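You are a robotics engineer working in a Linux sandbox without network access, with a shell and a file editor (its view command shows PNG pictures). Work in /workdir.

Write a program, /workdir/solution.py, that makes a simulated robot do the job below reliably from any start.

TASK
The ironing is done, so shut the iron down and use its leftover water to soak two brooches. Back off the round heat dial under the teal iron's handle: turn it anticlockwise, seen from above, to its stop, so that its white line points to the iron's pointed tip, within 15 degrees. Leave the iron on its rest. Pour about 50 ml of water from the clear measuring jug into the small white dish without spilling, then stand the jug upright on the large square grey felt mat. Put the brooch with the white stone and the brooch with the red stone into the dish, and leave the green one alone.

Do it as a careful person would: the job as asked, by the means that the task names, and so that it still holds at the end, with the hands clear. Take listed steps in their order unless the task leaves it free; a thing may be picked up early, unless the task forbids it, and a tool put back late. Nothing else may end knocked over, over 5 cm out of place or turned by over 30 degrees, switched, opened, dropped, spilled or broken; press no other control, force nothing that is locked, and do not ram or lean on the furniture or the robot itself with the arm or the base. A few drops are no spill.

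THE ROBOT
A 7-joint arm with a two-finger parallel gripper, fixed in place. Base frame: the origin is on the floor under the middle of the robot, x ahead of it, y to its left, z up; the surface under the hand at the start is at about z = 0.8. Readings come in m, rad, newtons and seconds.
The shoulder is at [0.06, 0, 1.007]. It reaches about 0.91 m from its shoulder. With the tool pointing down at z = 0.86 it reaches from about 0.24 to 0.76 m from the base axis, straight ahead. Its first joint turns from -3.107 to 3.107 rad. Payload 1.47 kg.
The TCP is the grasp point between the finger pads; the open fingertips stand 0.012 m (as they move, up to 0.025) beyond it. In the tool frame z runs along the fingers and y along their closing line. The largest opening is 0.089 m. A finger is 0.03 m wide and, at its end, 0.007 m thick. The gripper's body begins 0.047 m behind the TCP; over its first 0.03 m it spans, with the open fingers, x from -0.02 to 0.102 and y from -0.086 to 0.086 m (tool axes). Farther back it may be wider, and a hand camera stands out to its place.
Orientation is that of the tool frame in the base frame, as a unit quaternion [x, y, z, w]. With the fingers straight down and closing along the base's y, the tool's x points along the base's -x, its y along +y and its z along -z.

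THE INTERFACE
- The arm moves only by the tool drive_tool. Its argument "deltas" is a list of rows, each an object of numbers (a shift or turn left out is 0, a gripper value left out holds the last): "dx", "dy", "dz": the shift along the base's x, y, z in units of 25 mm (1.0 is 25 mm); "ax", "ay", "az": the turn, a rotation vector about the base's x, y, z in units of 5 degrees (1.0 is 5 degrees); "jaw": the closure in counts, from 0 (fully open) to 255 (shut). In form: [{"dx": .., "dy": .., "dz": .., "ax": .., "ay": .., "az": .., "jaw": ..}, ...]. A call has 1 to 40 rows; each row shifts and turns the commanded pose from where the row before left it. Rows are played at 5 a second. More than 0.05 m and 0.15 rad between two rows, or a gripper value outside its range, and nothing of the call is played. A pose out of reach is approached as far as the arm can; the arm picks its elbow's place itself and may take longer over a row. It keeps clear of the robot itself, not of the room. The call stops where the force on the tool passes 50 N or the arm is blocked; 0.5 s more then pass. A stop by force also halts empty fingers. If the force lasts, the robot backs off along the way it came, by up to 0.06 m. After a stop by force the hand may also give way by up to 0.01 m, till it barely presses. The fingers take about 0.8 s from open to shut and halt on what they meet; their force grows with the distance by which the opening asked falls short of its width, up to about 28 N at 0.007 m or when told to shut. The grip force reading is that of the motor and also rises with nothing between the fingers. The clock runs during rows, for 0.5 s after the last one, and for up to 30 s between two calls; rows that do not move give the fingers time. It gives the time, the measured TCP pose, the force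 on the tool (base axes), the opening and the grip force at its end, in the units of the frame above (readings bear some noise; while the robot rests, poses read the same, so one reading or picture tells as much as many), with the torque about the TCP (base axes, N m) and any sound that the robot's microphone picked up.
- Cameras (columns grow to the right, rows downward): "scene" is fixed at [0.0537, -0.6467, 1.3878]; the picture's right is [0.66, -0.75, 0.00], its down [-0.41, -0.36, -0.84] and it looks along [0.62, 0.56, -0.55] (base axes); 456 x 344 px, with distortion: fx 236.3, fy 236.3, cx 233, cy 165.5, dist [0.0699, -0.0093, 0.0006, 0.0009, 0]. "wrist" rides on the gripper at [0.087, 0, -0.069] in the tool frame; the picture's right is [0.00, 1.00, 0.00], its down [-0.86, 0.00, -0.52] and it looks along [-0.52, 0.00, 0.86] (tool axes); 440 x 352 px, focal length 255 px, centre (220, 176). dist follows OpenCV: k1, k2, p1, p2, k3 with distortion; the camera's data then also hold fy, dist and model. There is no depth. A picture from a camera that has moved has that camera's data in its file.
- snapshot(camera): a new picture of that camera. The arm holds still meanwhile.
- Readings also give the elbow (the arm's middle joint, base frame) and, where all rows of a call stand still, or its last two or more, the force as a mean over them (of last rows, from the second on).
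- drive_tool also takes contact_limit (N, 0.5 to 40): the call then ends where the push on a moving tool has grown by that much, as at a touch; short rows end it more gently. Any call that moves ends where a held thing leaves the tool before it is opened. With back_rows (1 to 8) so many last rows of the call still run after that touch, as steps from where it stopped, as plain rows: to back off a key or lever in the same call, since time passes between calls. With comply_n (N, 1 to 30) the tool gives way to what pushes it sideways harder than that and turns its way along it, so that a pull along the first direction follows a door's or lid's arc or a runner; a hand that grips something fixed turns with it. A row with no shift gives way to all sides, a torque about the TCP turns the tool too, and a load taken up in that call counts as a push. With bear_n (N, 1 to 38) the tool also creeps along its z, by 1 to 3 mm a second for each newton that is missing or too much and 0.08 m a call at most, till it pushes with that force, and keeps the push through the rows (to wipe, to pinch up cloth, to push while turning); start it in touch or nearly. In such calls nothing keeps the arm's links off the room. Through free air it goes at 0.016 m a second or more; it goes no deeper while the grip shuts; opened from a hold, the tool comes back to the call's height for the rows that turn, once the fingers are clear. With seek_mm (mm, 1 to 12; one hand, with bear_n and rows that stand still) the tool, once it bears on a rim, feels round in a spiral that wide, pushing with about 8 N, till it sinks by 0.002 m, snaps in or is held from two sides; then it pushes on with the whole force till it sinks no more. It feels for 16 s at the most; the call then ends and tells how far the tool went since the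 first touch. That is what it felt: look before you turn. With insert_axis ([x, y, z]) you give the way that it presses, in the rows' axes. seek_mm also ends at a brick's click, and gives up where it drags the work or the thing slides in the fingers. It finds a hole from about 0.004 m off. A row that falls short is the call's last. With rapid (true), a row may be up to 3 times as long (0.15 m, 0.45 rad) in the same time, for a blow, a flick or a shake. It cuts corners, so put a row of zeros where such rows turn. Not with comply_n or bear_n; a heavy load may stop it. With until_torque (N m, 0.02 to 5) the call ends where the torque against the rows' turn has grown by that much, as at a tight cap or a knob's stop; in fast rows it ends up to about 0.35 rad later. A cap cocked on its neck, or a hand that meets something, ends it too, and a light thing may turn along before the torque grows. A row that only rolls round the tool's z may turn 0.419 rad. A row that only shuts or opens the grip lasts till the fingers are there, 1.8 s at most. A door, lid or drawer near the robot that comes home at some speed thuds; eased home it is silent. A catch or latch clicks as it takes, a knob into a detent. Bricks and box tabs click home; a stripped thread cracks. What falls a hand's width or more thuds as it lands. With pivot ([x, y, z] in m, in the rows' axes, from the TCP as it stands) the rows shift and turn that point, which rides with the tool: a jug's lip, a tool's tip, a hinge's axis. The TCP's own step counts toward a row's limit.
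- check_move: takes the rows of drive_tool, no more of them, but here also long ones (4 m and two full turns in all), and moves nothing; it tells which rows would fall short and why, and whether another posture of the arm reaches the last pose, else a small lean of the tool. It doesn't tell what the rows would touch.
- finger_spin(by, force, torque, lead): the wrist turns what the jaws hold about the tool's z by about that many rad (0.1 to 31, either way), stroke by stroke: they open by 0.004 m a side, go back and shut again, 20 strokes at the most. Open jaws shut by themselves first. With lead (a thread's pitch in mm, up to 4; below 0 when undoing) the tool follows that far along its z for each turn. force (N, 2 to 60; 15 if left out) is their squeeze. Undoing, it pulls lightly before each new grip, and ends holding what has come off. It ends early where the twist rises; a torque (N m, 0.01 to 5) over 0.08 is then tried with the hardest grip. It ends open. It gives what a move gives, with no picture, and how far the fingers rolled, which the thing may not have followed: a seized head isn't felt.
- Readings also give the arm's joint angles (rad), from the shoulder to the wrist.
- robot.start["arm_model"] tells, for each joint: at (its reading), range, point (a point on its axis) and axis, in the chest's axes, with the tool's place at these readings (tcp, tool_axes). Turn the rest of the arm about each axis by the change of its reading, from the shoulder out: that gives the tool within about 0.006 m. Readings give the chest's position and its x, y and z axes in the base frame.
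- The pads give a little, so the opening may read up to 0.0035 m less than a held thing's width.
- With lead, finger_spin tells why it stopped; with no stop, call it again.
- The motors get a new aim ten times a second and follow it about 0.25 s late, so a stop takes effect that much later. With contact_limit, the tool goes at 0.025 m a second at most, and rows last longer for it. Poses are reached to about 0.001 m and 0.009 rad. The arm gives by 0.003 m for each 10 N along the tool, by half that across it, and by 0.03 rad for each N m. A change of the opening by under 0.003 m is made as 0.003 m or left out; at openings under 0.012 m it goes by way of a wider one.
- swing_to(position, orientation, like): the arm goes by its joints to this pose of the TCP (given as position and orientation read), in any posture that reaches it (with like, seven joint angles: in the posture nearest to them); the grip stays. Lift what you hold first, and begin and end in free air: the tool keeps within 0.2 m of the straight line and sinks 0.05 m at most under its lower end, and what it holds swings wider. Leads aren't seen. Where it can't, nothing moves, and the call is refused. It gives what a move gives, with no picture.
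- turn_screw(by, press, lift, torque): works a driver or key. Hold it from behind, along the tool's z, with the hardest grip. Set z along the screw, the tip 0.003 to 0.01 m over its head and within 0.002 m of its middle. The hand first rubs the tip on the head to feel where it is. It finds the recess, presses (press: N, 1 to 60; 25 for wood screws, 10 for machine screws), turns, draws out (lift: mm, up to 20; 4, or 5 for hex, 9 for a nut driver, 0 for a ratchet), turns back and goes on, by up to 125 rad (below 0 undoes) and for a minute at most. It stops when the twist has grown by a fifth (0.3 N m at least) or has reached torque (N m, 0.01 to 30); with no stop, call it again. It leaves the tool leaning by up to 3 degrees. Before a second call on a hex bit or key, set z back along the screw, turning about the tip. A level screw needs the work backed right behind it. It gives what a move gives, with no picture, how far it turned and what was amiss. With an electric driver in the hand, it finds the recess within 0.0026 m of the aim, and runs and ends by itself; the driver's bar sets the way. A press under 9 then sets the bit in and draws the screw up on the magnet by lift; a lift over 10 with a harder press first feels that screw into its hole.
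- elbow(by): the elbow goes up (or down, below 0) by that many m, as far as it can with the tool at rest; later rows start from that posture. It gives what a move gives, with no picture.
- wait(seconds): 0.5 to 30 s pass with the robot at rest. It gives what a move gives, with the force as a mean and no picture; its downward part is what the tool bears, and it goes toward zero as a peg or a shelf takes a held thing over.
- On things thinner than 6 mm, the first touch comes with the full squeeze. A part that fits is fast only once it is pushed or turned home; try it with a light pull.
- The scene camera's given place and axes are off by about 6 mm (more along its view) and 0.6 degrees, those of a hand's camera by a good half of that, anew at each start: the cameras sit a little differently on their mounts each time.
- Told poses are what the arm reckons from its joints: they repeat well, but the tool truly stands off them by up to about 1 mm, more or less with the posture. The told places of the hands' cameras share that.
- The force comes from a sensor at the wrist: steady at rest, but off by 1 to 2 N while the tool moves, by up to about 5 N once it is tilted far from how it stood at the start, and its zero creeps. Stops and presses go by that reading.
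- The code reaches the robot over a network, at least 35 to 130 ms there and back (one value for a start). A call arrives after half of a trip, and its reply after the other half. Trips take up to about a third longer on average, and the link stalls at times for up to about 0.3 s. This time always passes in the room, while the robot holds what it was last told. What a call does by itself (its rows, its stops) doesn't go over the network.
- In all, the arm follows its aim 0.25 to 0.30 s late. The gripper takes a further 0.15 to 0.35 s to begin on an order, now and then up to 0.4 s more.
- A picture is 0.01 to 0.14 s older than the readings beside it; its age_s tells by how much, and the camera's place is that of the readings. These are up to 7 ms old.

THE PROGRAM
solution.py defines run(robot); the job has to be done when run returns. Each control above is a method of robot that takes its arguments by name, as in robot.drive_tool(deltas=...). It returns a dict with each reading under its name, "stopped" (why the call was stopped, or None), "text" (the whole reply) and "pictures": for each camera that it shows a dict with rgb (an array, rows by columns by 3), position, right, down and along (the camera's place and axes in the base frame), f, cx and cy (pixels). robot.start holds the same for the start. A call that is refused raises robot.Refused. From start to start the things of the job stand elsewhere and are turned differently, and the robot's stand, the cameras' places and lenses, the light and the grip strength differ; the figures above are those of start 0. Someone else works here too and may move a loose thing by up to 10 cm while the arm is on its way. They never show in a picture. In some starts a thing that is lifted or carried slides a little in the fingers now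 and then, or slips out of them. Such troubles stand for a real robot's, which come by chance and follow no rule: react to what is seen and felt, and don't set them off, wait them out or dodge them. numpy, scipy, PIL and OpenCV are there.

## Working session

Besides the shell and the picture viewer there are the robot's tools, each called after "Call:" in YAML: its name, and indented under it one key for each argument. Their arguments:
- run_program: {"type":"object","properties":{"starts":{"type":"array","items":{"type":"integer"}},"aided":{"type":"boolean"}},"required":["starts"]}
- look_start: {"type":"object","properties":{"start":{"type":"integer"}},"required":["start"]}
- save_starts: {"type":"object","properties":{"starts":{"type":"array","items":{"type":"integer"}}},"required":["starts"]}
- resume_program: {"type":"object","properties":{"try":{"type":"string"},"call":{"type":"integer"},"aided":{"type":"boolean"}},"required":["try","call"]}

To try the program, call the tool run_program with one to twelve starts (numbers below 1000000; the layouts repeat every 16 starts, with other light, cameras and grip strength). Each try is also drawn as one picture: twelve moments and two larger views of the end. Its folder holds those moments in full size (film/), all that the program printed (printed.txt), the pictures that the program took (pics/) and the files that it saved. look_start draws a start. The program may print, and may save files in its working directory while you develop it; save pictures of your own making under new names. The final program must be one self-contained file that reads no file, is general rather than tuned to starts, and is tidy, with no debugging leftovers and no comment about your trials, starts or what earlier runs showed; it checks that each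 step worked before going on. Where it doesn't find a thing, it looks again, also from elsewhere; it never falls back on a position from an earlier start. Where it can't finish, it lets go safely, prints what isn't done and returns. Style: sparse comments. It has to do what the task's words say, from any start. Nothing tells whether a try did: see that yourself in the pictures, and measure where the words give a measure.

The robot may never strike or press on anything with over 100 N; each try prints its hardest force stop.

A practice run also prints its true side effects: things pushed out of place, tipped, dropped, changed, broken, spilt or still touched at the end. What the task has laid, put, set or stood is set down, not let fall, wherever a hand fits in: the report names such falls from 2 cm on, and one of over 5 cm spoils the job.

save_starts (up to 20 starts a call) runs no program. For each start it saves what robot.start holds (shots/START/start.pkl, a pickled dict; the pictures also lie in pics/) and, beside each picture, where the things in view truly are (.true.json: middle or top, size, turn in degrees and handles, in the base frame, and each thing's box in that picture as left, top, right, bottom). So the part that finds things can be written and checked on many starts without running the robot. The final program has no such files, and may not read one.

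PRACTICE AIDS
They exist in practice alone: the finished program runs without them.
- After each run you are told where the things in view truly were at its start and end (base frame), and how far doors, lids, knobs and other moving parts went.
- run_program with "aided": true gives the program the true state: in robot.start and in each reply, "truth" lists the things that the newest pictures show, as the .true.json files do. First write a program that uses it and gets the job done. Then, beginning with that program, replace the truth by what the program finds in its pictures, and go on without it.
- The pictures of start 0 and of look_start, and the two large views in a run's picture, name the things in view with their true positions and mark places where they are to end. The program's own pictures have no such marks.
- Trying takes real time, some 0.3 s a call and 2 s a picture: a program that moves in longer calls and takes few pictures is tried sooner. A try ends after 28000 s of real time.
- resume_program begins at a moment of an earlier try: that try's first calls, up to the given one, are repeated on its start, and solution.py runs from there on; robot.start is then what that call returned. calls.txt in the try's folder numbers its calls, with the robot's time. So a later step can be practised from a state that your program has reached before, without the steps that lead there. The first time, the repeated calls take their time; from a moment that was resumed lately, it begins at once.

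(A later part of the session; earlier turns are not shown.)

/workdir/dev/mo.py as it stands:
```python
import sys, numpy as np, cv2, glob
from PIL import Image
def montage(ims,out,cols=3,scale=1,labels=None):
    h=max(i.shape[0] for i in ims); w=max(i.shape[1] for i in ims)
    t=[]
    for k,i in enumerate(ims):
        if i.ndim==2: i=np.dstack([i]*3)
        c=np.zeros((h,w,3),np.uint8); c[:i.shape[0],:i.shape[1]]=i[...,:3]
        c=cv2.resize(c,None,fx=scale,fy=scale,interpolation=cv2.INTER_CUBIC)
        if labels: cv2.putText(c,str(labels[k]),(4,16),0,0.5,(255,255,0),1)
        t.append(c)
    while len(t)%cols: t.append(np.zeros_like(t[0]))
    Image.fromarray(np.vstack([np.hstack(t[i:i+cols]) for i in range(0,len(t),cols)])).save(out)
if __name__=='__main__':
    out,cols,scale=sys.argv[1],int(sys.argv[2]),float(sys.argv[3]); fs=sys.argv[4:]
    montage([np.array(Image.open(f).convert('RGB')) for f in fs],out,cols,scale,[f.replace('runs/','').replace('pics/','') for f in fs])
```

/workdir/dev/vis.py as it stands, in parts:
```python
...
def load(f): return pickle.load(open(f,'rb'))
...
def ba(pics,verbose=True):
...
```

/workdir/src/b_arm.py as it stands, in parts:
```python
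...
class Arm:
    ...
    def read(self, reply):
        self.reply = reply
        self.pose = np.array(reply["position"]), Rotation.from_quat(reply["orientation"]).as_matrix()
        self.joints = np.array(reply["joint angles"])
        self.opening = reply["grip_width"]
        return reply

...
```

Call:
run_program:
  starts: [0,1,2,3,4,5,6,7]
  aided: true

```text
start 0: the program crashed; ended at 35 s after 31 calls; force stops 0; side effects: none; picture: runs/009_start0/film.png
truly, at the start (base frame, m): iron heat dial middle [0.665, 0.24, 0.885], turned to 170.0 degrees (shut 0.0, open 270.0); measuring jug middle [0.613, 0.455, 0.872], turned -93.0 degrees; trinket dish middle [0.268, -0.125, 0.812], turned 97.0 degrees; pressing mat top [0.743, -0.16, 0.811], turned -90.0 degrees; hijab brooch middle [0.713, 0.04, 0.817], turned -90.0 degrees; hijab brooch middle [0.543, 0.06, 0.817], turned -90.0 degrees; iron middle [0.65, 0.24, 0.882], turned 0.0 degrees; iron rest middle [0.65, 0.24, 0.803], turned -90.0 degrees
truly, at the end (base frame, m): iron heat dial middle [0.665, 0.24, 0.885], turned to 170.0 degrees (shut 0.0, open 270.0); measuring jug middle [0.613, 0.455, 0.872], turned -93.0 degrees; trinket dish middle [0.268, -0.125, 0.812], turned 97.0 degrees; pressing mat top [0.743, -0.16, 0.811], turned -90.0 degrees; hijab brooch middle [0.713, 0.04, 0.817], turned -90.0 degrees; hijab brooch middle [0.543, 0.06, 0.817], turned -90.0 degrees; hijab brooch middle [0.773, -0.22, 0.817], turned -90.0 degrees; pressing mat middle [0.743, -0.16, 0.806], turned -90.0 degrees; clothes peg middle [0.936, -0.455, 0.805], turned -4.0 degrees; clothes peg middle [0.936, -0.485, 0.805], turned 0.0 degrees; clothes peg middle [0.936, -0.515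, 0.805], turned 4.0 degrees; drawer organiser middle [1.096, -0.35, 0.837], turned -90.0 degrees; drawer organiser middle [1.096, -0.05, 0.837], turned -90.0 degrees
truly, parts that move: iron heat dial turns from 0 (shut) to 270 (open) degrees: 170 at the start, 170 to 170 on the way, 170 at the end; water spray trigger turns from 0 (shut) to 20 (open) degrees: -0 at the start, -0 to -0 on the way, -0 at the end; left table drawer slides from 0 (shut) to 300 (open) mm: 0 at the start, 0 to 0 on the way, 0 at the end
Traceback (most recent call last):
  File "solution.py", line 343, in run
    view('E1',(e+0.11*UP+[0.01,0,0],tool_axes(bearing(e-SHOULDER),0)))
    ~~~~^^^^^^^^^^^^^^^^^^^^^^^^^^^^^^^^^^^^^^^^^^^^^^^^^^^^^^^^^^^^^^
  File "solution.py", line 317, in view
    if not arm.travel(pose): print('no way',name,pose[0],arm.model.postures([pose])); return
           ~~~~~~~~~~^^^^^^
  File "solution.py", line 288, in travel
    self.read(self.robot.swing_to(position=tcp[0].tolist(), like=q.tolist(),
              ~~~~~~~~~~~~~~~~~~~^^^^^^^^^^^^^^^^^^^^^^^^^^^^^^^^^^^^^^^^^^^
Refused: it found no way there; nothing moved

start 1: the program ran to its end; ended at 36 s after 31 calls; force stops 0; side effects: none; picture: runs/009_start1/film.png
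truly, at the start (base frame, m): iron heat dial middle [0.665, 0.29, 0.885], turned to 170.0 degrees (shut 0.0, open 270.0); measuring jug middle [0.589, 0.497, 0.872], turned -30.0 degrees; trinket dish middle [0.262, 0.321, 0.812], turned 173.0 degrees; pressing mat top [0.717, -0.097, 0.811], turned -90.0 degrees; hijab brooch middle [0.687, 0.103, 0.817], turned -90.0 degrees; hijab brooch middle [0.517, 0.123, 0.817], turned -90.0 degrees
truly, at the end (base frame, m): iron heat dial middle [0.665, 0.29, 0.885], turned to 170.0 degrees (shut 0.0, open 270.0); measuring jug middle [0.589, 0.497, 0.872], turned -30.0 degrees; trinket dish middle [0.262, 0.321, 0.812], turned 173.0 degrees; pressing mat top [0.717, -0.097, 0.811], turned -90.0 degrees; hijab brooch middle [0.687, 0.103, 0.817], turned -90.0 degrees; hijab brooch middle [0.517, 0.123, 0.817], turned -90.0 degrees; iron rest middle [0.65, 0.29, 0.803], turned -90.0 degrees; iron middle [0.65, 0.29, 0.882], turned 0.0 degrees
truly, parts that move: iron heat dial turns from 0 (shut) to 270 (open) degrees: 170 at the start, 170 to 170 on the way, 170 at the end; water spray trigger turns from 0 (shut) to 20 (open) degrees: -0 at the start, -0 to -0 on the way, -0 at the end

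start 2: the program ran to its end; ended at 37 s after 31 calls; force stops 0; side effects: none; picture: runs/009_start2/film.png
truly, at the start (base frame, m): iron heat dial middle [0.665, 0.29, 0.885], turned to 170.0 degrees (shut 0.0, open 270.0); measuring jug middle [0.557, 0.487, 0.872], turned -48.0 degrees; trinket dish middle [0.347, 0.315, 0.812], turned -156.0 degrees; pressing mat top [0.681, -0.11, 0.811], turned -90.0 degrees; hijab brooch middle [0.651, 0.09, 0.817], turned -90.0 degrees; hijab brooch middle [0.481, 0.11, 0.817], turned -90.0 degrees; pressing mat middle [0.681, -0.11, 0.806], turned -90.0 degrees; hijab brooch middle [0.711, -0.17, 0.817], turned -90.0 degrees
truly, at the end (base frame, m): iron heat dial middle [0.665, 0.29, 0.885], turned to 170.0 degrees (shut 0.0, open 270.0); measuring jug middle [0.557, 0.487, 0.872], turned -48.0 degrees; trinket dish middle [0.347, 0.315, 0.812], turned -156.0 degrees; pressing mat top [0.681, -0.11, 0.811], turned -90.0 degrees; hijab brooch middle [0.651, 0.09, 0.817], turned -90.0 degrees; hijab brooch middle [0.481, 0.11, 0.817], turned -90.0 degrees; iron rest middle [0.65, 0.29, 0.803], turned -90.0 degrees; iron middle [0.65, 0.29, 0.882], turned 0.0 degrees
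truly, parts that move: iron heat dial turns from 0 (shut) to 270 (open) degrees: 170 at the start, 170 to 170 on the way, 170 at the end; water spray trigger turns from 0 (shut) to 20 (open) degrees: -0 at the start, -0 to -0 on the way, -0 at the end

start 3: the program ran to its end; ended at 40 s after 32 calls; force stops 0; side effects: none; picture: runs/009_start3/film.png
truly, at the start (base frame, m): iron heat dial middle [0.665, 0.19, 0.885], turned to 170.0 degrees (shut 0.0, open 270.0); measuring jug middle [0.562, 0.376, 0.872], turned -167.0 degrees; trinket dish middle [0.297, -0.014, 0.812], turned 147.0 degrees; pressing mat top [0.692, -0.21, 0.811], turned -90.0 degrees; hijab brooch middle [0.662, -0.01, 0.817], turned -90.0 degrees; hijab brooch middle [0.492, 0.01, 0.817], turned -90.0 degrees; iron middle [0.65, 0.19, 0.882], turned 0.0 degrees; iron rest middle [0.65, 0.19, 0.803], turned -90.0 degrees
truly, at the end (base frame, m): iron heat dial middle [0.665, 0.19, 0.885], turned to 170.0 degrees (shut 0.0, open 270.0); measuring jug middle [0.562, 0.376, 0.872], turned -167.0 degrees; trinket dish middle [0.297, -0.014, 0.812], turned 147.0 degrees; pressing mat top [0.692, -0.21, 0.811], turned -90.0 degrees; hijab brooch middle [0.662, -0.01, 0.817], turned -90.0 degrees; hijab brooch middle [0.492, 0.01, 0.817], turned -90.0 degrees; iron rest middle [0.65, 0.19, 0.803], turned -90.0 degrees; iron middle [0.65, 0.19, 0.882], turned 0.0 degrees; pressing mat middle [0.692, -0.21, 0.806], turned -90.0 degrees
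truly, parts that move: iron heat dial turns from 0 (shut) to 270 (open) degrees: 170 at the start, 170 to 170 on the way, 170 at the end; water spray trigger turns from 0 (shut) to 20 (open) degrees: -0 at the start, -0 to -0 on the way, -0 at the end

start 4: the program ran to its end; ended at 41 s after 32 calls; force stops 0; side effects: none; picture: runs/009_start4/film.png
truly, at the start (base frame, m): iron heat dial middle [0.665, 0.24, 0.885], turned to 170.0 degrees (shut 0.0, open 270.0); measuring jug middle [0.63, 0.432, 0.872], turned -91.0 degrees; trinket dish middle [0.44, 0.2, 0.812], turned 92.0 degrees; pressing mat top [0.692, -0.16, 0.811], turned -90.0 degrees; hijab brooch middle [0.662, 0.04, 0.817], turned -90.0 degrees; hijab brooch middle [0.492, 0.06, 0.817], turned -90.0 degrees
truly, at the end (base frame, m): iron heat dial middle [0.665, 0.24, 0.885], turned to 170.0 degrees (shut 0.0, open 270.0); measuring jug middle [0.63, 0.432, 0.872], turned -91.0 degrees; trinket dish middle [0.44, 0.2, 0.812], turned 92.0 degrees; pressing mat top [0.692, -0.16, 0.811], turned -90.0 degrees; hijab brooch middle [0.662, 0.04, 0.817], turned -90.0 degrees; hijab brooch middle [0.492, 0.06, 0.817], turned -90.0 degrees; iron middle [0.65, 0.24, 0.882], turned 0.0 degrees; iron rest middle [0.65, 0.24, 0.803], turned -90.0 degrees; left table drawer middle [0.388, 0.162, 0.676], slid to 0.0 (shut 0.0, open 0.3); pressing mat middle [0.692, -0.16, 0.806], turned -90.0 degrees
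truly, parts that move: iron heat dial turns from 0 (shut) to 270 (open) degrees: 170 at the start, 170 to 170 on the way, 170 at the end; water spray trigger turns from 0 (shut) to 20 (open) degrees: -0 at the start, -0 to -0 on the way, -0 at the end; left table drawer slides from 0 (shut) to 300 (open) mm: 0 at the start, 0 to 0 on the way, 0 at the end; middle table drawer slides from 0 (shut) to 300 (open) mm: 0 at the start, 0 to 0 on the way, 0 at the end

start 5: the program ran to its end; ended at 40 s after 33 calls; force stops 0; side effects: none; picture: runs/009_start5/film.png
truly, at the start (base frame, m): iron heat dial middle [0.665, 0.24, 0.885], turned to 170.0 degrees (shut 0.0, open 270.0); measuring jug middle [0.613, 0.421, 0.872], turned -81.0 degrees; trinket dish middle [0.266, 0.257, 0.812], turned -125.0 degrees; pressing mat top [0.735, -0.16, 0.811], turned -90.0 degrees; hijab brooch middle [0.705, 0.04, 0.817], turned -90.0 degrees; hijab brooch middle [0.535, 0.06, 0.817], turned -90.0 degrees
truly, at the end (base frame, m): iron heat dial middle [0.665, 0.24, 0.885], turned to 170.0 degrees (shut 0.0, open 270.0); measuring jug middle [0.613, 0.421, 0.872], turned -81.0 degrees; trinket dish middle [0.266, 0.257, 0.812], turned -125.0 degrees; pressing mat top [0.735, -0.16, 0.811], turned -90.0 degrees; hijab brooch middle [0.705, 0.04, 0.817], turned -90.0 degrees; hijab brooch middle [0.535, 0.06, 0.817], turned -90.0 degrees; iron rest middle [0.65, 0.24, 0.803], turned -90.0 degrees; iron middle [0.65, 0.24, 0.882], turned 0.0 degrees
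truly, parts that move: iron heat dial turns from 0 (shut) to 270 (open) degrees: 170 at the start, 170 to 170 on the way, 170 at the end; water spray trigger turns from 0 (shut) to 20 (open) degrees: -0 at the start, -0 to -0 on the way, -0 at the end

start 6: the program ran to its end; ended at 40 s after 33 calls; force stops 0; side effects: none; picture: runs/009_start6/film.png
truly, at the start (base frame, m): iron heat dial middle [0.665, 0.24, 0.885], turned to 170.0 degrees (shut 0.0, open 270.0); measuring jug middle [0.659, 0.402, 0.872], turned -3.0 degrees; trinket dish middle [0.254, 0.297, 0.812], turned -76.0 degrees; pressing mat top [0.717, -0.125, 0.811], turned -90.0 degrees; hijab brooch middle [0.687, 0.075, 0.817], turned -90.0 degrees; hijab brooch middle [0.517, 0.095, 0.817], turned -90.0 degrees
truly, at the end (base frame, m): iron heat dial middle [0.665, 0.24, 0.885], turned to 170.0 degrees (shut 0.0, open 270.0); measuring jug middle [0.659, 0.402, 0.872], turned -3.0 degrees; trinket dish middle [0.254, 0.297, 0.812], turned -76.0 degrees; pressing mat top [0.717, -0.125, 0.811], turned -90.0 degrees; hijab brooch middle [0.687, 0.075, 0.817], turned -90.0 degrees; hijab brooch middle [0.517, 0.095, 0.817], turned -90.0 degrees; iron rest middle [0.65, 0.24, 0.803], turned -90.0 degrees; iron middle [0.65, 0.24, 0.882], turned 0.0 degrees
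truly, parts that move: iron heat dial turns from 0 (shut) to 270 (open) degrees: 170 at the start, 170 to 170 on the way, 170 at the end; water spray trigger turns from 0 (shut) to 20 (open) degrees: -0 at the start, -0 to -0 on the way, -0 at the end

start 7: the program ran to its end; ended at 36 s after 31 calls; force stops 0; side effects: none; picture: runs/009_start7/film.png
truly, at the start (base frame, m): iron heat dial middle [0.665, 0.24, 0.885], turned to 170.0 degrees (shut 0.0, open 270.0); measuring jug middle [0.458, 0.443, 0.872], turned -141.0 degrees; trinket dish middle [0.257, 0.109, 0.812], turned -173.0 degrees; pressing mat top [0.717, -0.126, 0.811], turned -90.0 degrees; hijab brooch middle [0.687, 0.074, 0.817], turned -90.0 degrees; hijab brooch middle [0.517, 0.094, 0.817], turned -90.0 degrees
truly, at the end (base frame, m): iron heat dial middle [0.665, 0.24, 0.885], turned to 170.0 degrees (shut 0.0, open 270.0); measuring jug middle [0.458, 0.443, 0.872], turned -141.0 degrees; trinket dish middle [0.257, 0.109, 0.812], turned -173.0 degrees; pressing mat top [0.717, -0.126, 0.811], turned -90.0 degrees; hijab brooch middle [0.687, 0.074, 0.817], turned -90.0 degrees; hijab brooch middle [0.517, 0.094, 0.817], turned -90.0 degrees; iron rest middle [0.65, 0.24, 0.803], turned -90.0 degrees; iron middle [0.65, 0.24, 0.882], turned 0.0 degrees
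truly, parts that move: iron heat dial turns from 0 (shut) to 270 (open) degrees: 170 at the start, 170 to 170 on the way, 170 at the end; water spray trigger turns from 0 (shut) to 20 (open) degrees: -0 at the start, -0 to -0 on the way, -0 at the end
```

Call:
run_program:
  starts: [8,9,10,11,12,13,14,15]
  aided: true

```text
start 8: the program ran to its end; ended at 36 s after 31 calls; force stops 0; side effects: none; picture: runs/010_start8/film.png
truly, at the start (base frame, m): iron heat dial middle [0.665, 0.24, 0.885], turned to 170.0 degrees (shut 0.0, open 270.0); measuring jug middle [0.48, 0.451, 0.872], turned 1.0 degrees; trinket dish middle [0.318, -0.079, 0.812], turned -115.0 degrees; pressing mat top [0.717, -0.127, 0.811], turned -90.0 degrees; hijab brooch middle [0.687, 0.073, 0.817], turned -90.0 degrees; hijab brooch middle [0.517, 0.093, 0.817], turned -90.0 degrees; pressing mat middle [0.717, -0.127, 0.806], turned -90.0 degrees; hijab brooch middle [0.747, -0.187, 0.817], turned -90.0 degrees
truly, at the end (base frame, m): iron heat dial middle [0.665, 0.24, 0.885], turned to 170.0 degrees (shut 0.0, open 270.0); measuring jug middle [0.48, 0.451, 0.872], turned 1.0 degrees; trinket dish middle [0.318, -0.079, 0.812], turned -115.0 degrees; pressing mat top [0.717, -0.127, 0.811], turned -90.0 degrees; hijab brooch middle [0.517, 0.093, 0.817], turned -90.0 degrees; left table drawer middle [0.388, 0.162, 0.676], slid to 0.0 (shut 0.0, open 0.3); middle table drawer middle [0.388, -0.375, 0.676], slid to 0.0 (shut 0.0, open 0.3); pressing mat middle [0.717, -0.127, 0.806], turned -90.0 degrees; hijab brooch middle [0.747, -0.187, 0.817], turned -90.0 degrees
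truly, parts that move: iron heat dial turns from 0 (shut) to 270 (open) degrees: 170 at the start, 170 to 170 on the way, 170 at the end; left table drawer slides from 0 (shut) to 300 (open) mm: 0 at the start, 0 to 0 on the way, 0 at the end; water spray trigger turns from 0 (shut) to 20 (open) degrees: -0 at the start, -0 to -0 on the way, -0 at the end; middle table drawer slides from 0 (shut) to 300 (open) mm: 0 at the start, 0 to 0 on the way, 0 at the end

start 9: the program ran to its end; ended at 36 s after 29 calls; force stops 0; side effects: none; picture: runs/010_start9/film.png
truly, at the start (base frame, m): iron heat dial middle [0.665, 0.29, 0.885], turned to 170.0 degrees (shut 0.0, open 270.0); measuring jug middle [0.656, 0.488, 0.872], turned 163.0 degrees; trinket dish middle [0.276, 0.296, 0.812], turned -132.0 degrees; pressing mat top [0.696, -0.11, 0.811], turned -90.0 degrees; hijab brooch middle [0.666, 0.09, 0.817], turned -90.0 degrees; hijab brooch middle [0.496, 0.11, 0.817], turned -90.0 degrees; iron middle [0.65, 0.29, 0.882], turned 0.0 degrees; iron rest middle [0.65, 0.29, 0.803], turned -90.0 degrees
truly, at the end (base frame, m): iron heat dial middle [0.665, 0.29, 0.885], turned to 170.0 degrees (shut 0.0, open 270.0); measuring jug middle [0.656, 0.488, 0.872], turned 163.0 degrees; trinket dish middle [0.276, 0.296, 0.812], turned -132.0 degrees; pressing mat top [0.696, -0.11, 0.811], turned -90.0 degrees; hijab brooch middle [0.666, 0.09, 0.817], turned -90.0 degrees; hijab brooch middle [0.496, 0.11, 0.817], turned -90.0 degrees; iron rest middle [0.65, 0.29, 0.803], turned -90.0 degrees; iron middle [0.65, 0.29, 0.882], turned 0.0 degrees
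truly, parts that move: iron heat dial turns from 0 (shut) to 270 (open) degrees: 170 at the start, 170 to 170 on the way, 170 at the end; water spray trigger turns from 0 (shut) to 20 (open) degrees: -0 at the start, -0 to -0 on the way, -0 at the end; middle table drawer slides from 0 (shut) to 300 (open) mm: 0 at the start, 0 to 0 on the way, 0 at the end
no way J1 [0.67082272 0.42475894 1.11098251] [[nan nan nan nan nan nan nan]]

start 10: the program ran to its end; ended at 37 s after 31 calls; force stops 0; side effects: none; picture: runs/010_start10/film.png
truly, at the start (base frame, m): iron heat dial middle [0.665, 0.24, 0.885], turned to 170.0 degrees (shut 0.0, open 270.0); measuring jug middle [0.557, 0.443, 0.872], turned -136.0 degrees; trinket dish middle [0.259, 0.211, 0.812], turned -103.0 degrees; pressing mat top [0.682, -0.16, 0.811], turned -90.0 degrees; hijab brooch middle [0.652, 0.04, 0.817], turned -90.0 degrees; hijab brooch middle [0.482, 0.06, 0.817], turned -90.0 degrees
truly, at the end (base frame, m): iron heat dial middle [0.665, 0.24, 0.885], turned to 170.0 degrees (shut 0.0, open 270.0); measuring jug middle [0.557, 0.443, 0.872], turned -136.0 degrees; trinket dish middle [0.259, 0.211, 0.812], turned -103.0 degrees; pressing mat top [0.682, -0.16, 0.811], turned -90.0 degrees; hijab brooch middle [0.652, 0.04, 0.817], turned -90.0 degrees; hijab brooch middle [0.482, 0.06, 0.817], turned -90.0 degrees; iron rest middle [0.65, 0.24, 0.803], turned -90.0 degrees; iron middle [0.65, 0.24, 0.882], turned 0.0 degrees
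truly, parts that move: iron heat dial turns from 0 (shut) to 270 (open) degrees: 170 at the start, 170 to 170 on the way, 170 at the end; water spray trigger turns from 0 (shut) to 20 (open) degrees: -0 at the start, -0 to -0 on the way, -0 at the end

start 11: the program ran to its end; ended at 37 s after 32 calls; force stops 0; side effects: none; picture: runs/010_start11/film.png
truly, at the start (base frame, m): iron heat dial middle [0.665, 0.24, 0.885], turned to 170.0 degrees (shut 0.0, open 270.0); measuring jug middle [0.55, 0.431, 0.872], turned 74.0 degrees; trinket dish middle [0.348, 0.158, 0.812], turned 23.0 degrees; pressing mat top [0.717, -0.13, 0.811], turned -90.0 degrees; hijab brooch middle [0.687, 0.07, 0.817], turned -90.0 degrees; hijab brooch middle [0.517, 0.09, 0.817], turned -90.0 degrees; iron middle [0.65, 0.24, 0.882], turned 0.0 degrees
truly, at the end (base frame, m): iron heat dial middle [0.665, 0.24, 0.885], turned to 170.0 degrees (shut 0.0, open 270.0); measuring jug middle [0.55, 0.431, 0.872], turned 74.0 degrees; trinket dish middle [0.348, 0.158, 0.812], turned 23.0 degrees; pressing mat top [0.717, -0.13, 0.811], turned -90.0 degrees; hijab brooch middle [0.687, 0.07, 0.817], turned -90.0 degrees; hijab brooch middle [0.517, 0.09, 0.817], turned -90.0 degrees; iron rest middle [0.65, 0.24, 0.803], turned -90.0 degrees; iron middle [0.65, 0.24, 0.882], turned 0.0 degrees
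truly, parts that move: iron heat dial turns from 0 (shut) to 270 (open) degrees: 170 at the start, 170 to 170 on the way, 170 at the end; water spray trigger turns from 0 (shut) to 20 (open) degrees: -0 at the start, -0 to -0 on the way, -0 at the end

start 12: the program ran to its end; ended at 40 s after 31 calls; force stops 0; side effects: none; picture: runs/010_start12/film.png
truly, at the start (base frame, m): iron heat dial middle [0.665, 0.19, 0.885], turned to 170.0 degrees (shut 0.0, open 270.0); measuring jug middle [0.596, 0.406, 0.872], turned -158.0 degrees; trinket dish middle [0.286, 0.164, 0.812], turned 52.0 degrees; pressing mat top [0.717, -0.173, 0.811], turned -90.0 degrees; hijab brooch middle [0.687, 0.027, 0.817], turned -90.0 degrees; hijab brooch middle [0.517, 0.047, 0.817], turned -90.0 degrees; iron middle [0.65, 0.19, 0.882], turned 0.0 degrees; iron rest middle [0.65, 0.19, 0.803], turned -90.0 degrees
truly, at the end (base frame, m): iron heat dial middle [0.665, 0.19, 0.885], turned to 170.0 degrees (shut 0.0, open 270.0); measuring jug middle [0.596, 0.406, 0.872], turned -158.0 degrees; trinket dish middle [0.286, 0.164, 0.812], turned 52.0 degrees; pressing mat top [0.717, -0.173, 0.811], turned -90.0 degrees; left table drawer middle [0.388, 0.112, 0.676], slid to 0.0 (shut 0.0, open 0.3); iron rest middle [0.65, 0.19, 0.803], turned -90.0 degrees; iron middle [0.65, 0.19, 0.882], turned 0.0 degrees
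truly, parts that move: iron heat dial turns from 0 (shut) to 270 (open) degrees: 170 at the start, 170 to 170 on the way, 170 at the end; water spray trigger turns from 0 (shut) to 20 (open) degrees: -0 at the start, -0 to -0 on the way, -0 at the end; left table drawer slides from 0 (shut) to 300 (open) mm: 0 at the start, 0 to 0 on the way, 0 at the end

start 13: the program ran to its end; ended at 40 s after 32 calls; force stops 0; side effects: none; picture: runs/010_start13/film.png
truly, at the start (base frame, m): iron heat dial middle [0.665, 0.24, 0.885], turned to 170.0 degrees (shut 0.0, open 270.0); measuring jug middle [0.637, 0.438, 0.872], turned 155.0 degrees; trinket dish middle [0.326, -0.055, 0.812], turned -171.0 degrees; pressing mat top [0.684, -0.16, 0.811], turned -90.0 degrees; hijab brooch middle [0.654, 0.04, 0.817], turned -90.0 degrees; hijab brooch middle [0.484, 0.06, 0.817], turned -90.0 degrees
truly, at the end (base frame, m): iron heat dial middle [0.665, 0.24, 0.885], turned to 170.0 degrees (shut 0.0, open 270.0); trinket dish middle [0.326, -0.055, 0.812], turned -171.0 degrees; pressing mat top [0.684, -0.16, 0.811], turned -90.0 degrees; hijab brooch middle [0.654, 0.04, 0.817], turned -90.0 degrees; hijab brooch middle [0.484, 0.06, 0.817], turned -90.0 degrees; left table drawer middle [0.388, 0.162, 0.676], slid to 0.0 (shut 0.0, open 0.3); pressing mat middle [0.684, -0.16, 0.806], turned -90.0 degrees; middle table drawer middle [0.388, -0.375, 0.676], slid to 0.0 (shut 0.0, open 0.3); hijab brooch middle [0.714, -0.22, 0.817], turned -90.0 degrees; iron rest middle [0.65, 0.24, 0.803], turned -90.0 degrees; iron middle [0.65, 0.24, 0.882], turned 0.0 degrees
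truly, parts that move: iron heat dial turns from 0 (shut) to 270 (open) degrees: 170 at the start, 170 to 170 on the way, 170 at the end; water spray trigger turns from 0 (shut) to 20 (open) degrees: -0 at the start, -0 to -0 on the way, -0 at the end; left table drawer slides from 0 (shut) to 300 (open) mm: 0 at the start, 0 to 0 on the way, 0 at the end; middle table drawer slides from 0 (shut) to 300 (open) mm: 0 at the start, 0 to 0 on the way, 0 at the end

start 14: the program ran to its end; ended at 39 s after 33 calls; force stops 0; side effects: none; picture: runs/010_start14/film.png
truly, at the start (base frame, m): iron heat dial middle [0.665, 0.24, 0.885], turned to 170.0 degrees (shut 0.0, open 270.0); measuring jug middle [0.599, 0.449, 0.872], turned -100.0 degrees; trinket dish middle [0.356, 0.287, 0.812], turned -2.0 degrees; pressing mat top [0.743, -0.16, 0.811], turned -90.0 degrees; hijab brooch middle [0.713, 0.04, 0.817], turned -90.0 degrees; hijab brooch middle [0.543, 0.06, 0.817], turned -90.0 degrees; iron middle [0.65, 0.24, 0.882], turned 0.0 degrees; iron rest middle [0.65, 0.24, 0.803], turned -90.0 degrees; left table drawer middle [0.388, 0.162, 0.676], slid to 0.0 (shut 0.0, open 0.3)
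truly, at the end (base frame, m): iron heat dial middle [0.665, 0.24, 0.885], turned to 170.0 degrees (shut 0.0, open 270.0); measuring jug middle [0.599, 0.449, 0.872], turned -100.0 degrees; trinket dish middle [0.356, 0.287, 0.812], turned -2.0 degrees; pressing mat top [0.743, -0.16, 0.811], turned -90.0 degrees; hijab brooch middle [0.713, 0.04, 0.817], turned -90.0 degrees; hijab brooch middle [0.543, 0.06, 0.817], turned -90.0 degrees; left table drawer middle [0.388, 0.162, 0.676], slid to 0.0 (shut 0.0, open 0.3); iron rest middle [0.65, 0.24, 0.803], turned -90.0 degrees; iron middle [0.65, 0.24, 0.882], turned 0.0 degrees
truly, parts that move: iron heat dial turns from 0 (shut) to 270 (open) degrees: 170 at the start, 170 to 170 on the way, 170 at the end; left table drawer slides from 0 (shut) to 300 (open) mm: 0 at the start, 0 to 0 on the way, 0 at the end; water spray trigger turns from 0 (shut) to 20 (open) degrees: -0 at the start, -0 to -0 on the way, -0 at the end

start 15: the program ran to its end; ended at 36 s after 32 calls; force stops 0; side effects: none; picture: runs/010_start15/film.png
truly, at the start (base frame, m): iron heat dial middle [0.665, 0.19, 0.885], turned to 170.0 degrees (shut 0.0, open 270.0); measuring jug middle [0.499, 0.371, 0.872], turned 175.0 degrees; trinket dish middle [0.393, 0.188, 0.812], turned 163.0 degrees; pressing mat top [0.75, -0.21, 0.811], turned -90.0 degrees; hijab brooch middle [0.72, -0.01, 0.817], turned -90.0 degrees; hijab brooch middle [0.55, 0.01, 0.817], turned -90.0 degrees
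truly, at the end (base frame, m): iron heat dial middle [0.665, 0.19, 0.885], turned to 170.0 degrees (shut 0.0, open 270.0); measuring jug middle [0.499, 0.371, 0.872], turned 175.0 degrees; trinket dish middle [0.393, 0.188, 0.812], turned 163.0 degrees; pressing mat top [0.75, -0.21, 0.811], turned -90.0 degrees; hijab brooch middle [0.72, -0.01, 0.817], turned -90.0 degrees; hijab brooch middle [0.55, 0.01, 0.817], turned -90.0 degrees; iron rest middle [0.65, 0.19, 0.803], turned -90.0 degrees; iron middle [0.65, 0.19, 0.882], turned 0.0 degrees
truly, parts that move: iron heat dial turns from 0 (shut) to 270 (open) degrees: 170 at the start, 170 to 170 on the way, 170 at the end; water spray trigger turns from 0 (shut) to 20 (open) degrees: -0 at the start, -0 to -0 on the way, -0 at the end
```

```bash
cd /workdir && cat > dev/data.py <<'E'
import sys,pickle,glob,os,time; sys.path.insert(0,'dev')
from mo import montage
import numpy as np
np.set_printoptions(precision=4,suppress=True,linewidth=220)
V={}
for f in sorted(glob.glob('runs/009_*/views.pkl')+glob.glob('runs/010_*/views.pkl')):
    V[int(f.split('start')[1].split('/')[0])]=pickle.load(open(f,'rb'))
V=dict(sorted(V.items()))
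def src(*names):
    for n in names or sorted(glob.glob('src/*.py')):
        exec(compile(open(n).read(),n,'exec'),globals())
E
python3 - <<'E'
exec(open('dev/data.py').read())
montage([v['S1']['pic']['rgb'] for v in V.values()],'out/a.png',4,1,list(V))
montage([v['J2']['pic']['rgb'] for v in V.values()],'out/b.png',4,1,list(V))
E
```

```text
(no output)
```

View /workdir/out/a.png

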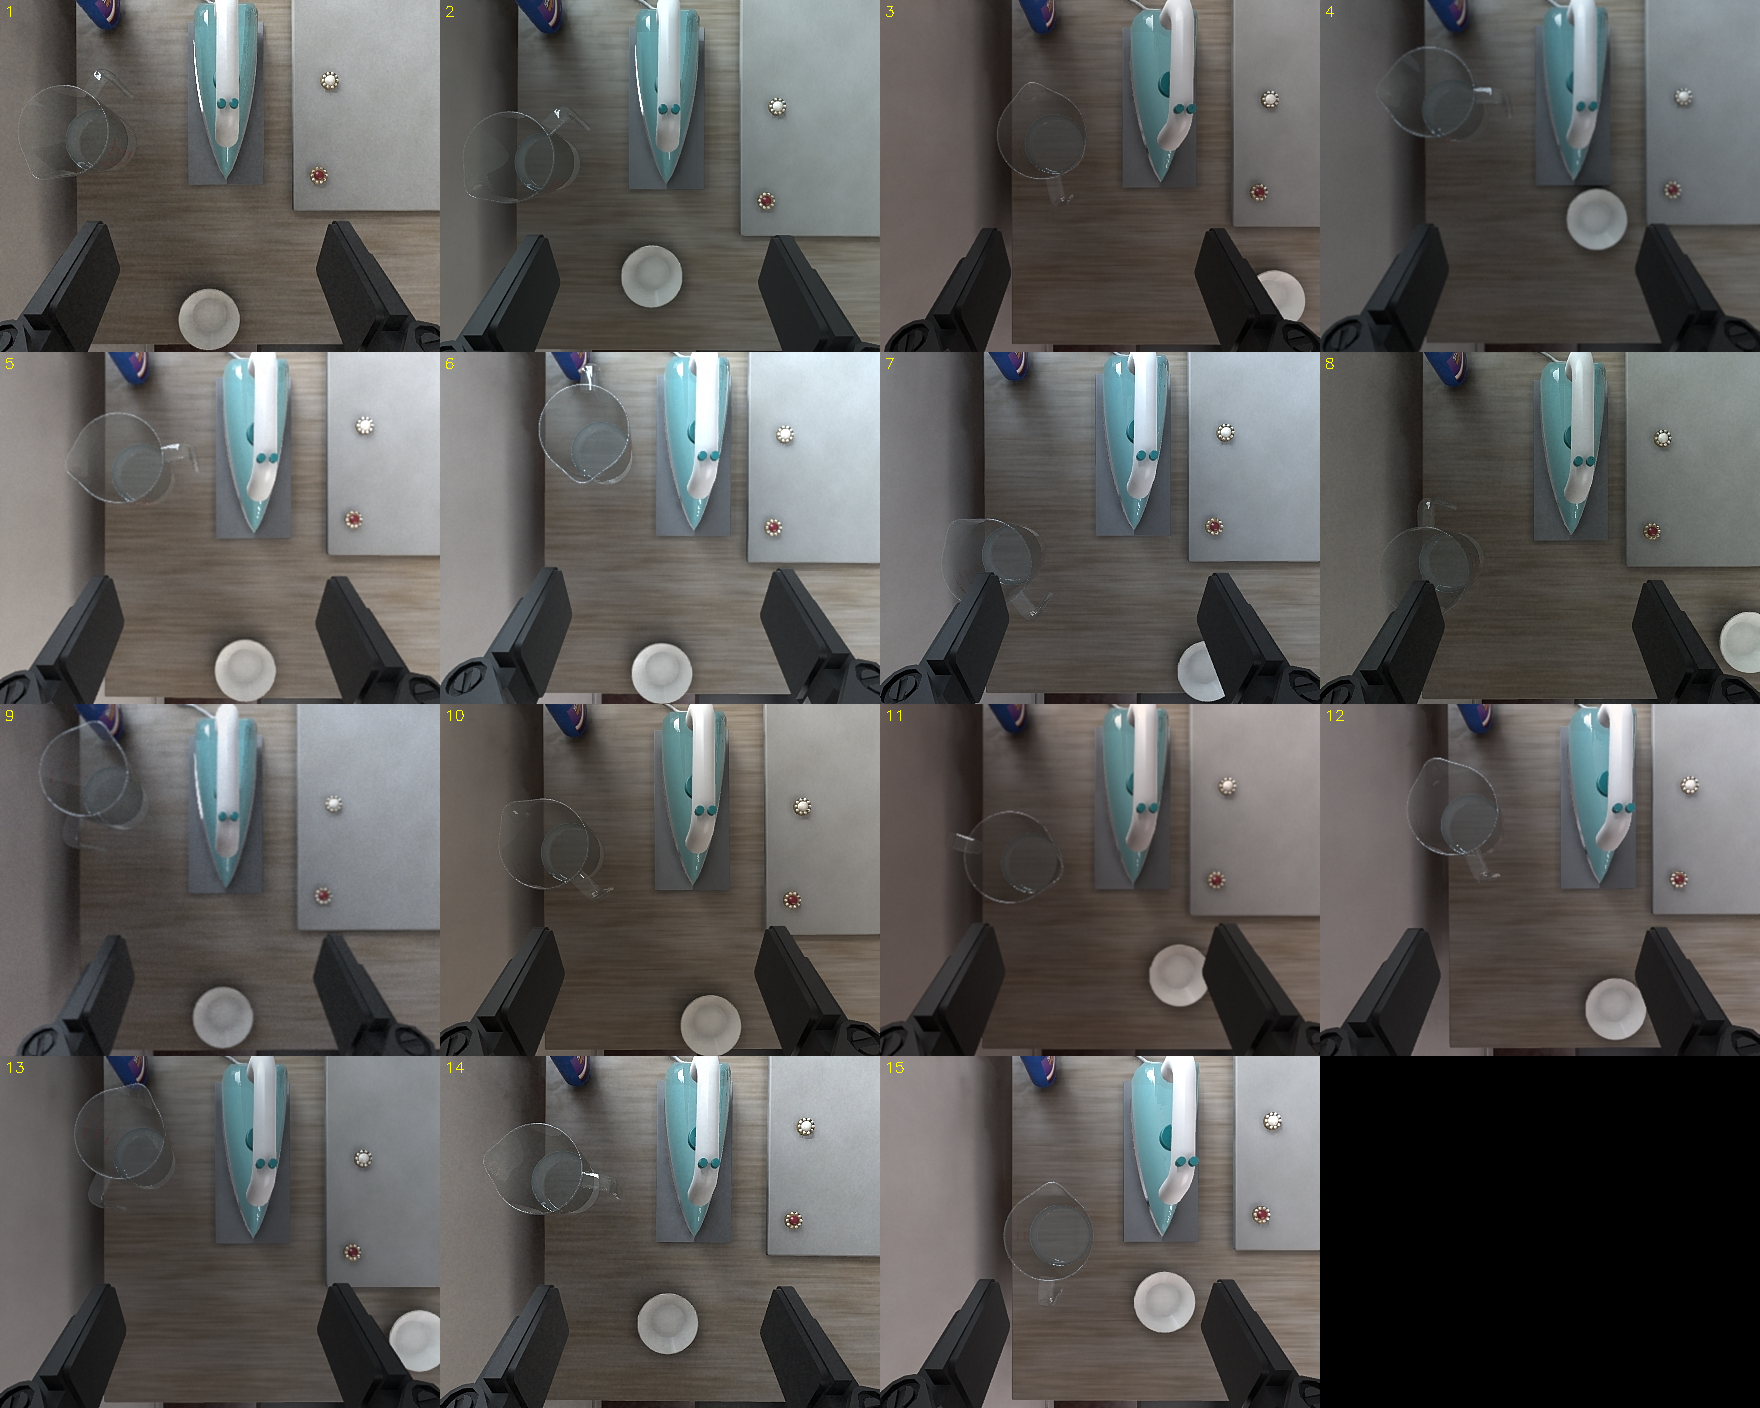

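View /workdir/out/b.png

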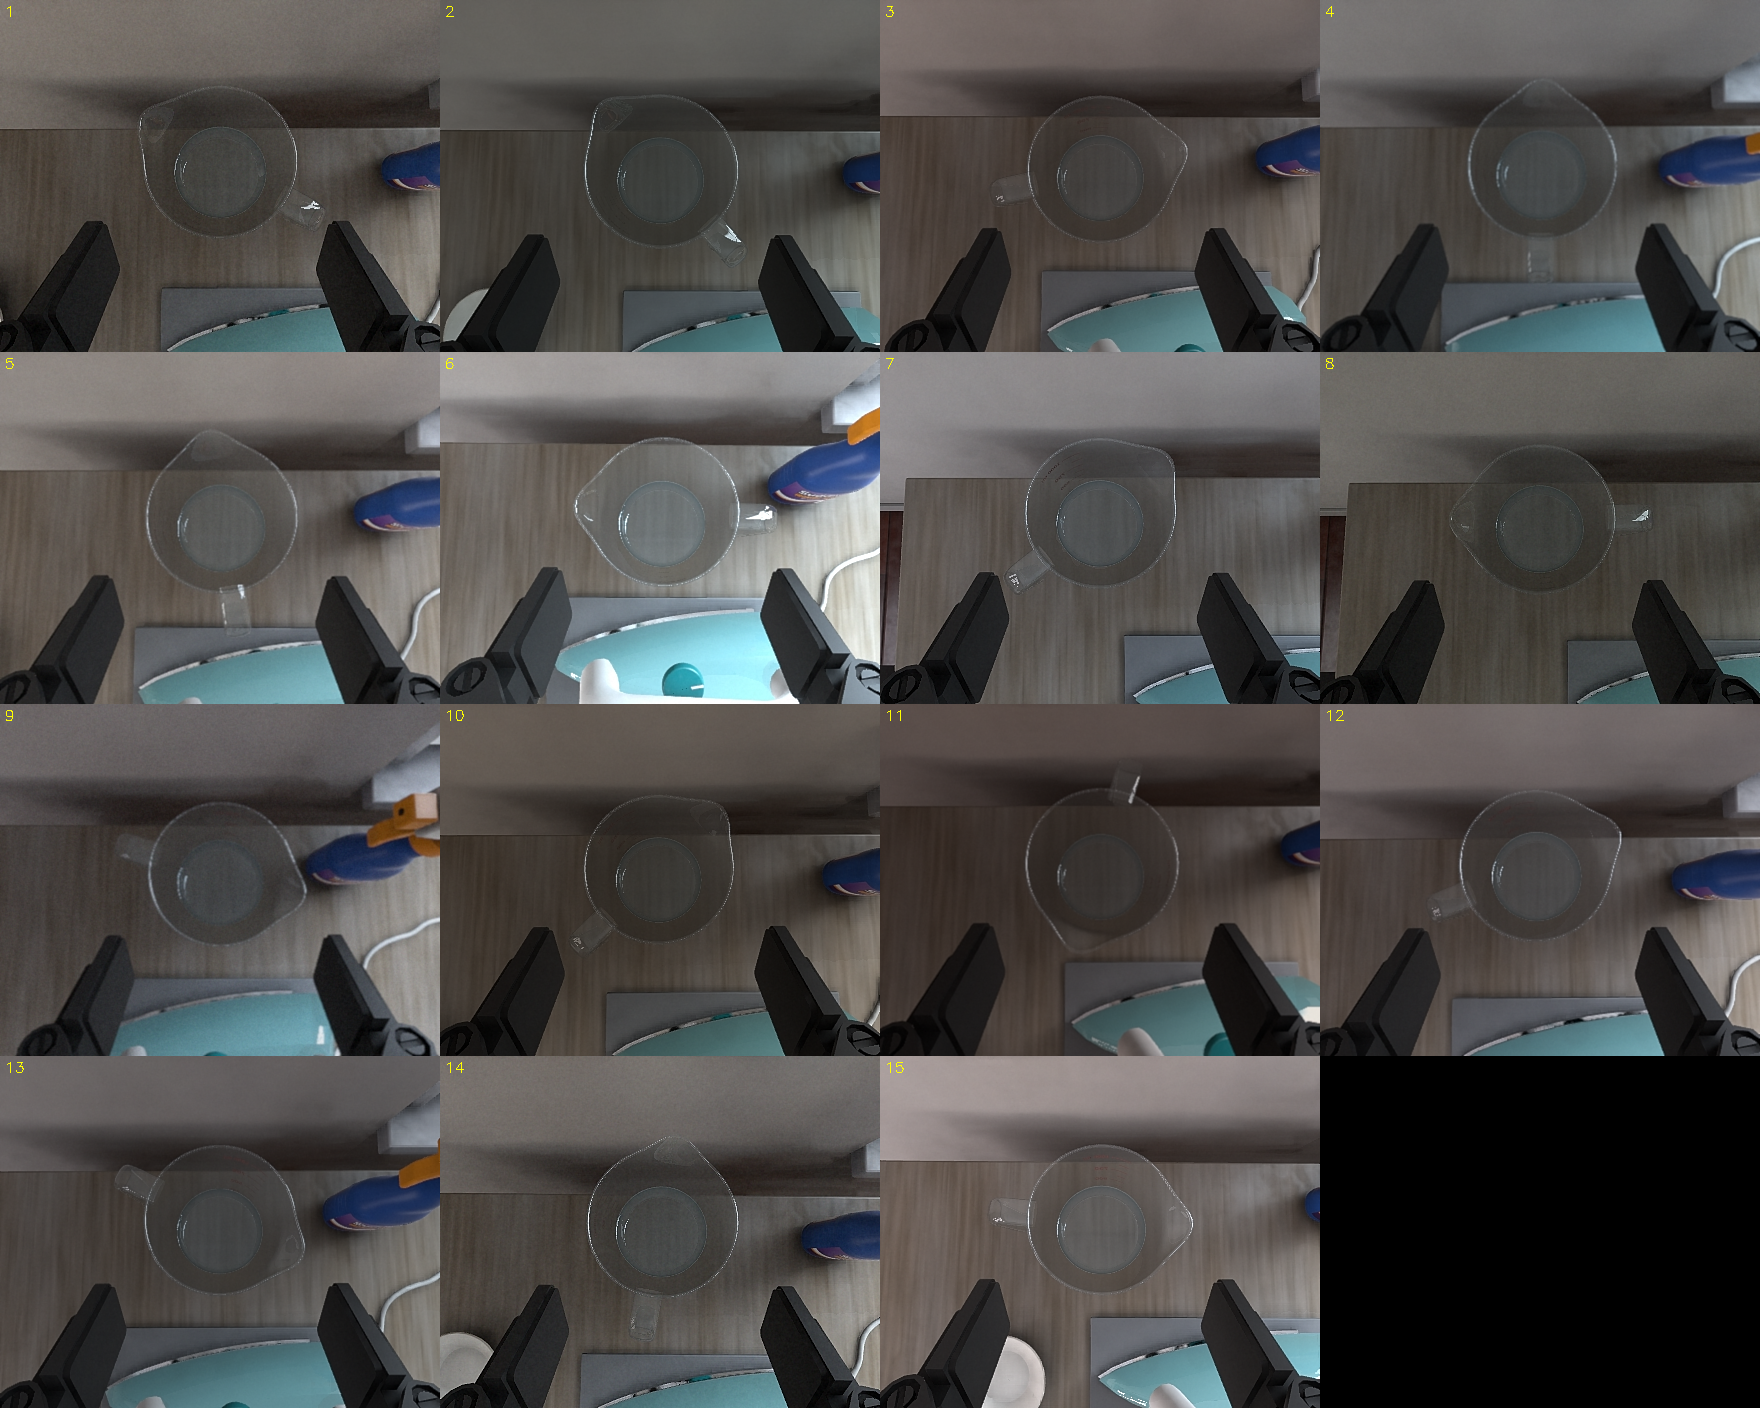

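```bash
cd /workdir && cat > dev/v1.py <<'E'
exec(open('dev/vis.py').read())
exec(open('dev/data.py').read())
X={}
for s,v in V.items():
    ks=[k for k in v if k not in('scene','start','truth')]
    P=[];A=[]
    for k in ks:
        p=v[k]['pic']; o=v[k]['o']; R=Rot.from_quat(o['orientation']).as_matrix()
        P.append(R.T@(p['position']-o['position'])); A.append(R.T@np.stack([p['right'],p['down'],p['along']],1))
    print(s,np.mean(P,0),np.mean(A,0)[:,2],np.mean(A,0)[:,0],v['S1']['o']['grip_width'],end=' ')
    X[s]=ba([v[k]['pic'] for k in ks])
pickle.dump(X,open('out/ba.pkl','wb'))
E
time python3 dev/v1.py
```

```text
1 [ 0.0872  0.0001 -0.069 ] [-0.5174  0.001   0.8558] [-0.0004  1.     -0.0014] 0.0888 n 546 med0 37.46249713037129 med 37.766182329371574 x mm/mrad [ 2.2822  0.1645  3.8287 -6.6807 -8.1636  1.3177] sd [0.7065 1.0074 1.1082 2.4966 2.0882 1.7151]
2 [ 0.0863 -0.0005 -0.0694] [-0.5173 -0.0001  0.8558] [-0.0012  1.     -0.0006] 0.0889 n 563 med0 23.772705252541094 med 23.88994635621405 x mm/mrad [ 7.2507 10.908  12.5402 26.6191 -8.5115 23.9339] sd [0.5235 0.4593 1.4555 1.299  1.4144 3.5702]
3 [ 0.0864 -0.0001 -0.0694] [-0.5171 -0.0008  0.8559] [0.0002 1.     0.0011] 0.0888 n 484 med0 3.6029455313819607 med 3.469569998292667 x mm/mrad [-3.0243 -1.2647 -3.249   3.8915  7.1584 -2.6611] sd [0.6883 0.8148 0.8177 1.7044 1.6021 1.5015]
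4 [ 0.0867  0.0004 -0.0694] [-0.5172 -0.001   0.8559] [-0.0008  1.      0.0007] 0.0888 n 259 med0 0.991711490618716 med 0.7239554548424327 x mm/mrad [-0.8195  0.9447 -2.1474  1.6751 -2.5477  0.8358] sd [0.734  1.2323 1.1197 2.2898 1.4774 2.0158]
5 [ 0.0867 -0.0006 -0.0693] [-0.5172  0.0001  0.8559] [0.0006 1.     0.0003] 0.0889 n 395 med0 3.301953604463973 med 3.3383097517020097 x mm/mrad [ 1.295   0.3258  0.7773  2.598  -5.7092 -2.8712] sd [0.8116 1.0969 1.0183 2.2879 2.027  2.0007]
6 [ 0.0863  0.0001 -0.0698] [-0.5185  0.0007  0.8551] [-0.0009  1.     -0.0014] 0.0889 n 1001 med0 17.781175079597958 med 17.641002714222754 x mm/mrad [-2.805   5.0428 -0.5971  3.8151  2.6681 -9.6039] sd [0.3265 0.0925 0.4528 0.8075 0.7333 1.0955]
7 [ 0.0868 -0.0003 -0.0689] [-0.517  -0.0007  0.856 ] [-0.0002  1.      0.0007] 0.0887 n 688 med0 28.08028974671984 med 26.89209645014771 x mm/mrad [-7.7087  6.7096  1.5711  7.5537 10.7502 -8.049 ] sd [0.167  0.6321 0.6425 1.8019 1.0955 1.614 ]
8 [ 0.0865 -0.0004 -0.0693] [-0.5174 -0.0004  0.8557] [-0.0008  1.     -0.    ] 0.0887 n 313 med0 23.500646836080183 med 19.024815999410382 x mm/mrad [  5.1489  -6.4115  -4.0135  -4.1077 -10.1508  -3.8943] sd [0.2846 0.5681 0.8836 1.6862 1.7242 2.5346]
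9 [ 0.0864 -0.     -0.0695] [-0.5173  0.0003  0.8558] [ 0.0002  1.     -0.0003] 0.0887 n 210 med0 5.65178261149301 med 4.471020324396324 x mm/mrad [-1.233  -4.5156 -6.0563  5.8002 -3.4433  0.7572] sd [0.7801 1.4211 2.3274 3.0184 1.9135 4.602 ]
10 [ 0.0866  0.0004 -0.0696] [-0.5171 -0.0002  0.8559] [-0.0004  1.      0.    ] 0.0889 n 618 med0 18.499069172629344 med 17.82624362553694 x mm/mrad [0.5618 3.5547 0.2208 6.2424 1.7811 4.1935] sd [0.7597 0.9101 0.8383 1.5331 1.3281 1.6838]
11 [ 0.0871  0.     -0.0689] [-0.5166 -0.0002  0.8562] [-0.001   1.     -0.0004] 0.0888 n 344 med0 12.429581474679942 med 12.221796399490785 x mm/mrad [-3.1691  3.766   5.2493  4.1902  4.808  -3.5462] sd [0.2832 0.3739 0.5623 1.3875 1.0521 2.203 ]
12 [ 0.0871  0.0002 -0.0692] [-0.5174 -0.0012  0.8558] [-0.0003  1.      0.0012] 0.0888 n 519 med0 17.749658781020393 med 17.524431195915053 x mm/mrad [  3.0398  -3.2387   3.9906 -11.3433  -4.3394   1.7215] sd [0.6678 0.2889 0.916  1.2662 1.6797 2.4078]
13 [ 0.0869 -0.0004 -0.0691] [-0.5169 -0.0002  0.8561] [-0.0005  1.     -0.0001] 0.0889 n 495 med0 7.293192830571547 med 7.458340652286532 x mm/mrad [-0.782  -0.5934  4.933   3.8091 -0.8817  1.9567] sd [0.4959 0.4365 0.6692 0.9354 1.2766 1.2694]
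14 [ 0.0864 -0.0003 -0.0693] [-0.517  -0.0006  0.8559] [0.0002 1.     0.0008] 0.0888 n 485 med0 19.207592172811616 med 18.835059982330804 x mm/mrad [-1.9923 -3.3685  0.9947 -3.4984  0.4362 -5.3704] sd [0.4115 0.9288 0.9402 1.7294 0.9991 1.3999]
15 [ 0.0871  0.0002 -0.0691] [-0.5176  0.0003  0.8556] [0.0011 1.     0.0002] 0.0888 n 622 med0 4.237448590484128 med 3.942701270679927 x mm/mrad [-3.2082  1.0957  1.036   0.7325  0.0137 -2.1748] sd [0.3984 0.5275 0.5206 1.2455 0.81   0.9128]
real	0m39.682s
user	0m51.778s
sys	0m2.527s
```

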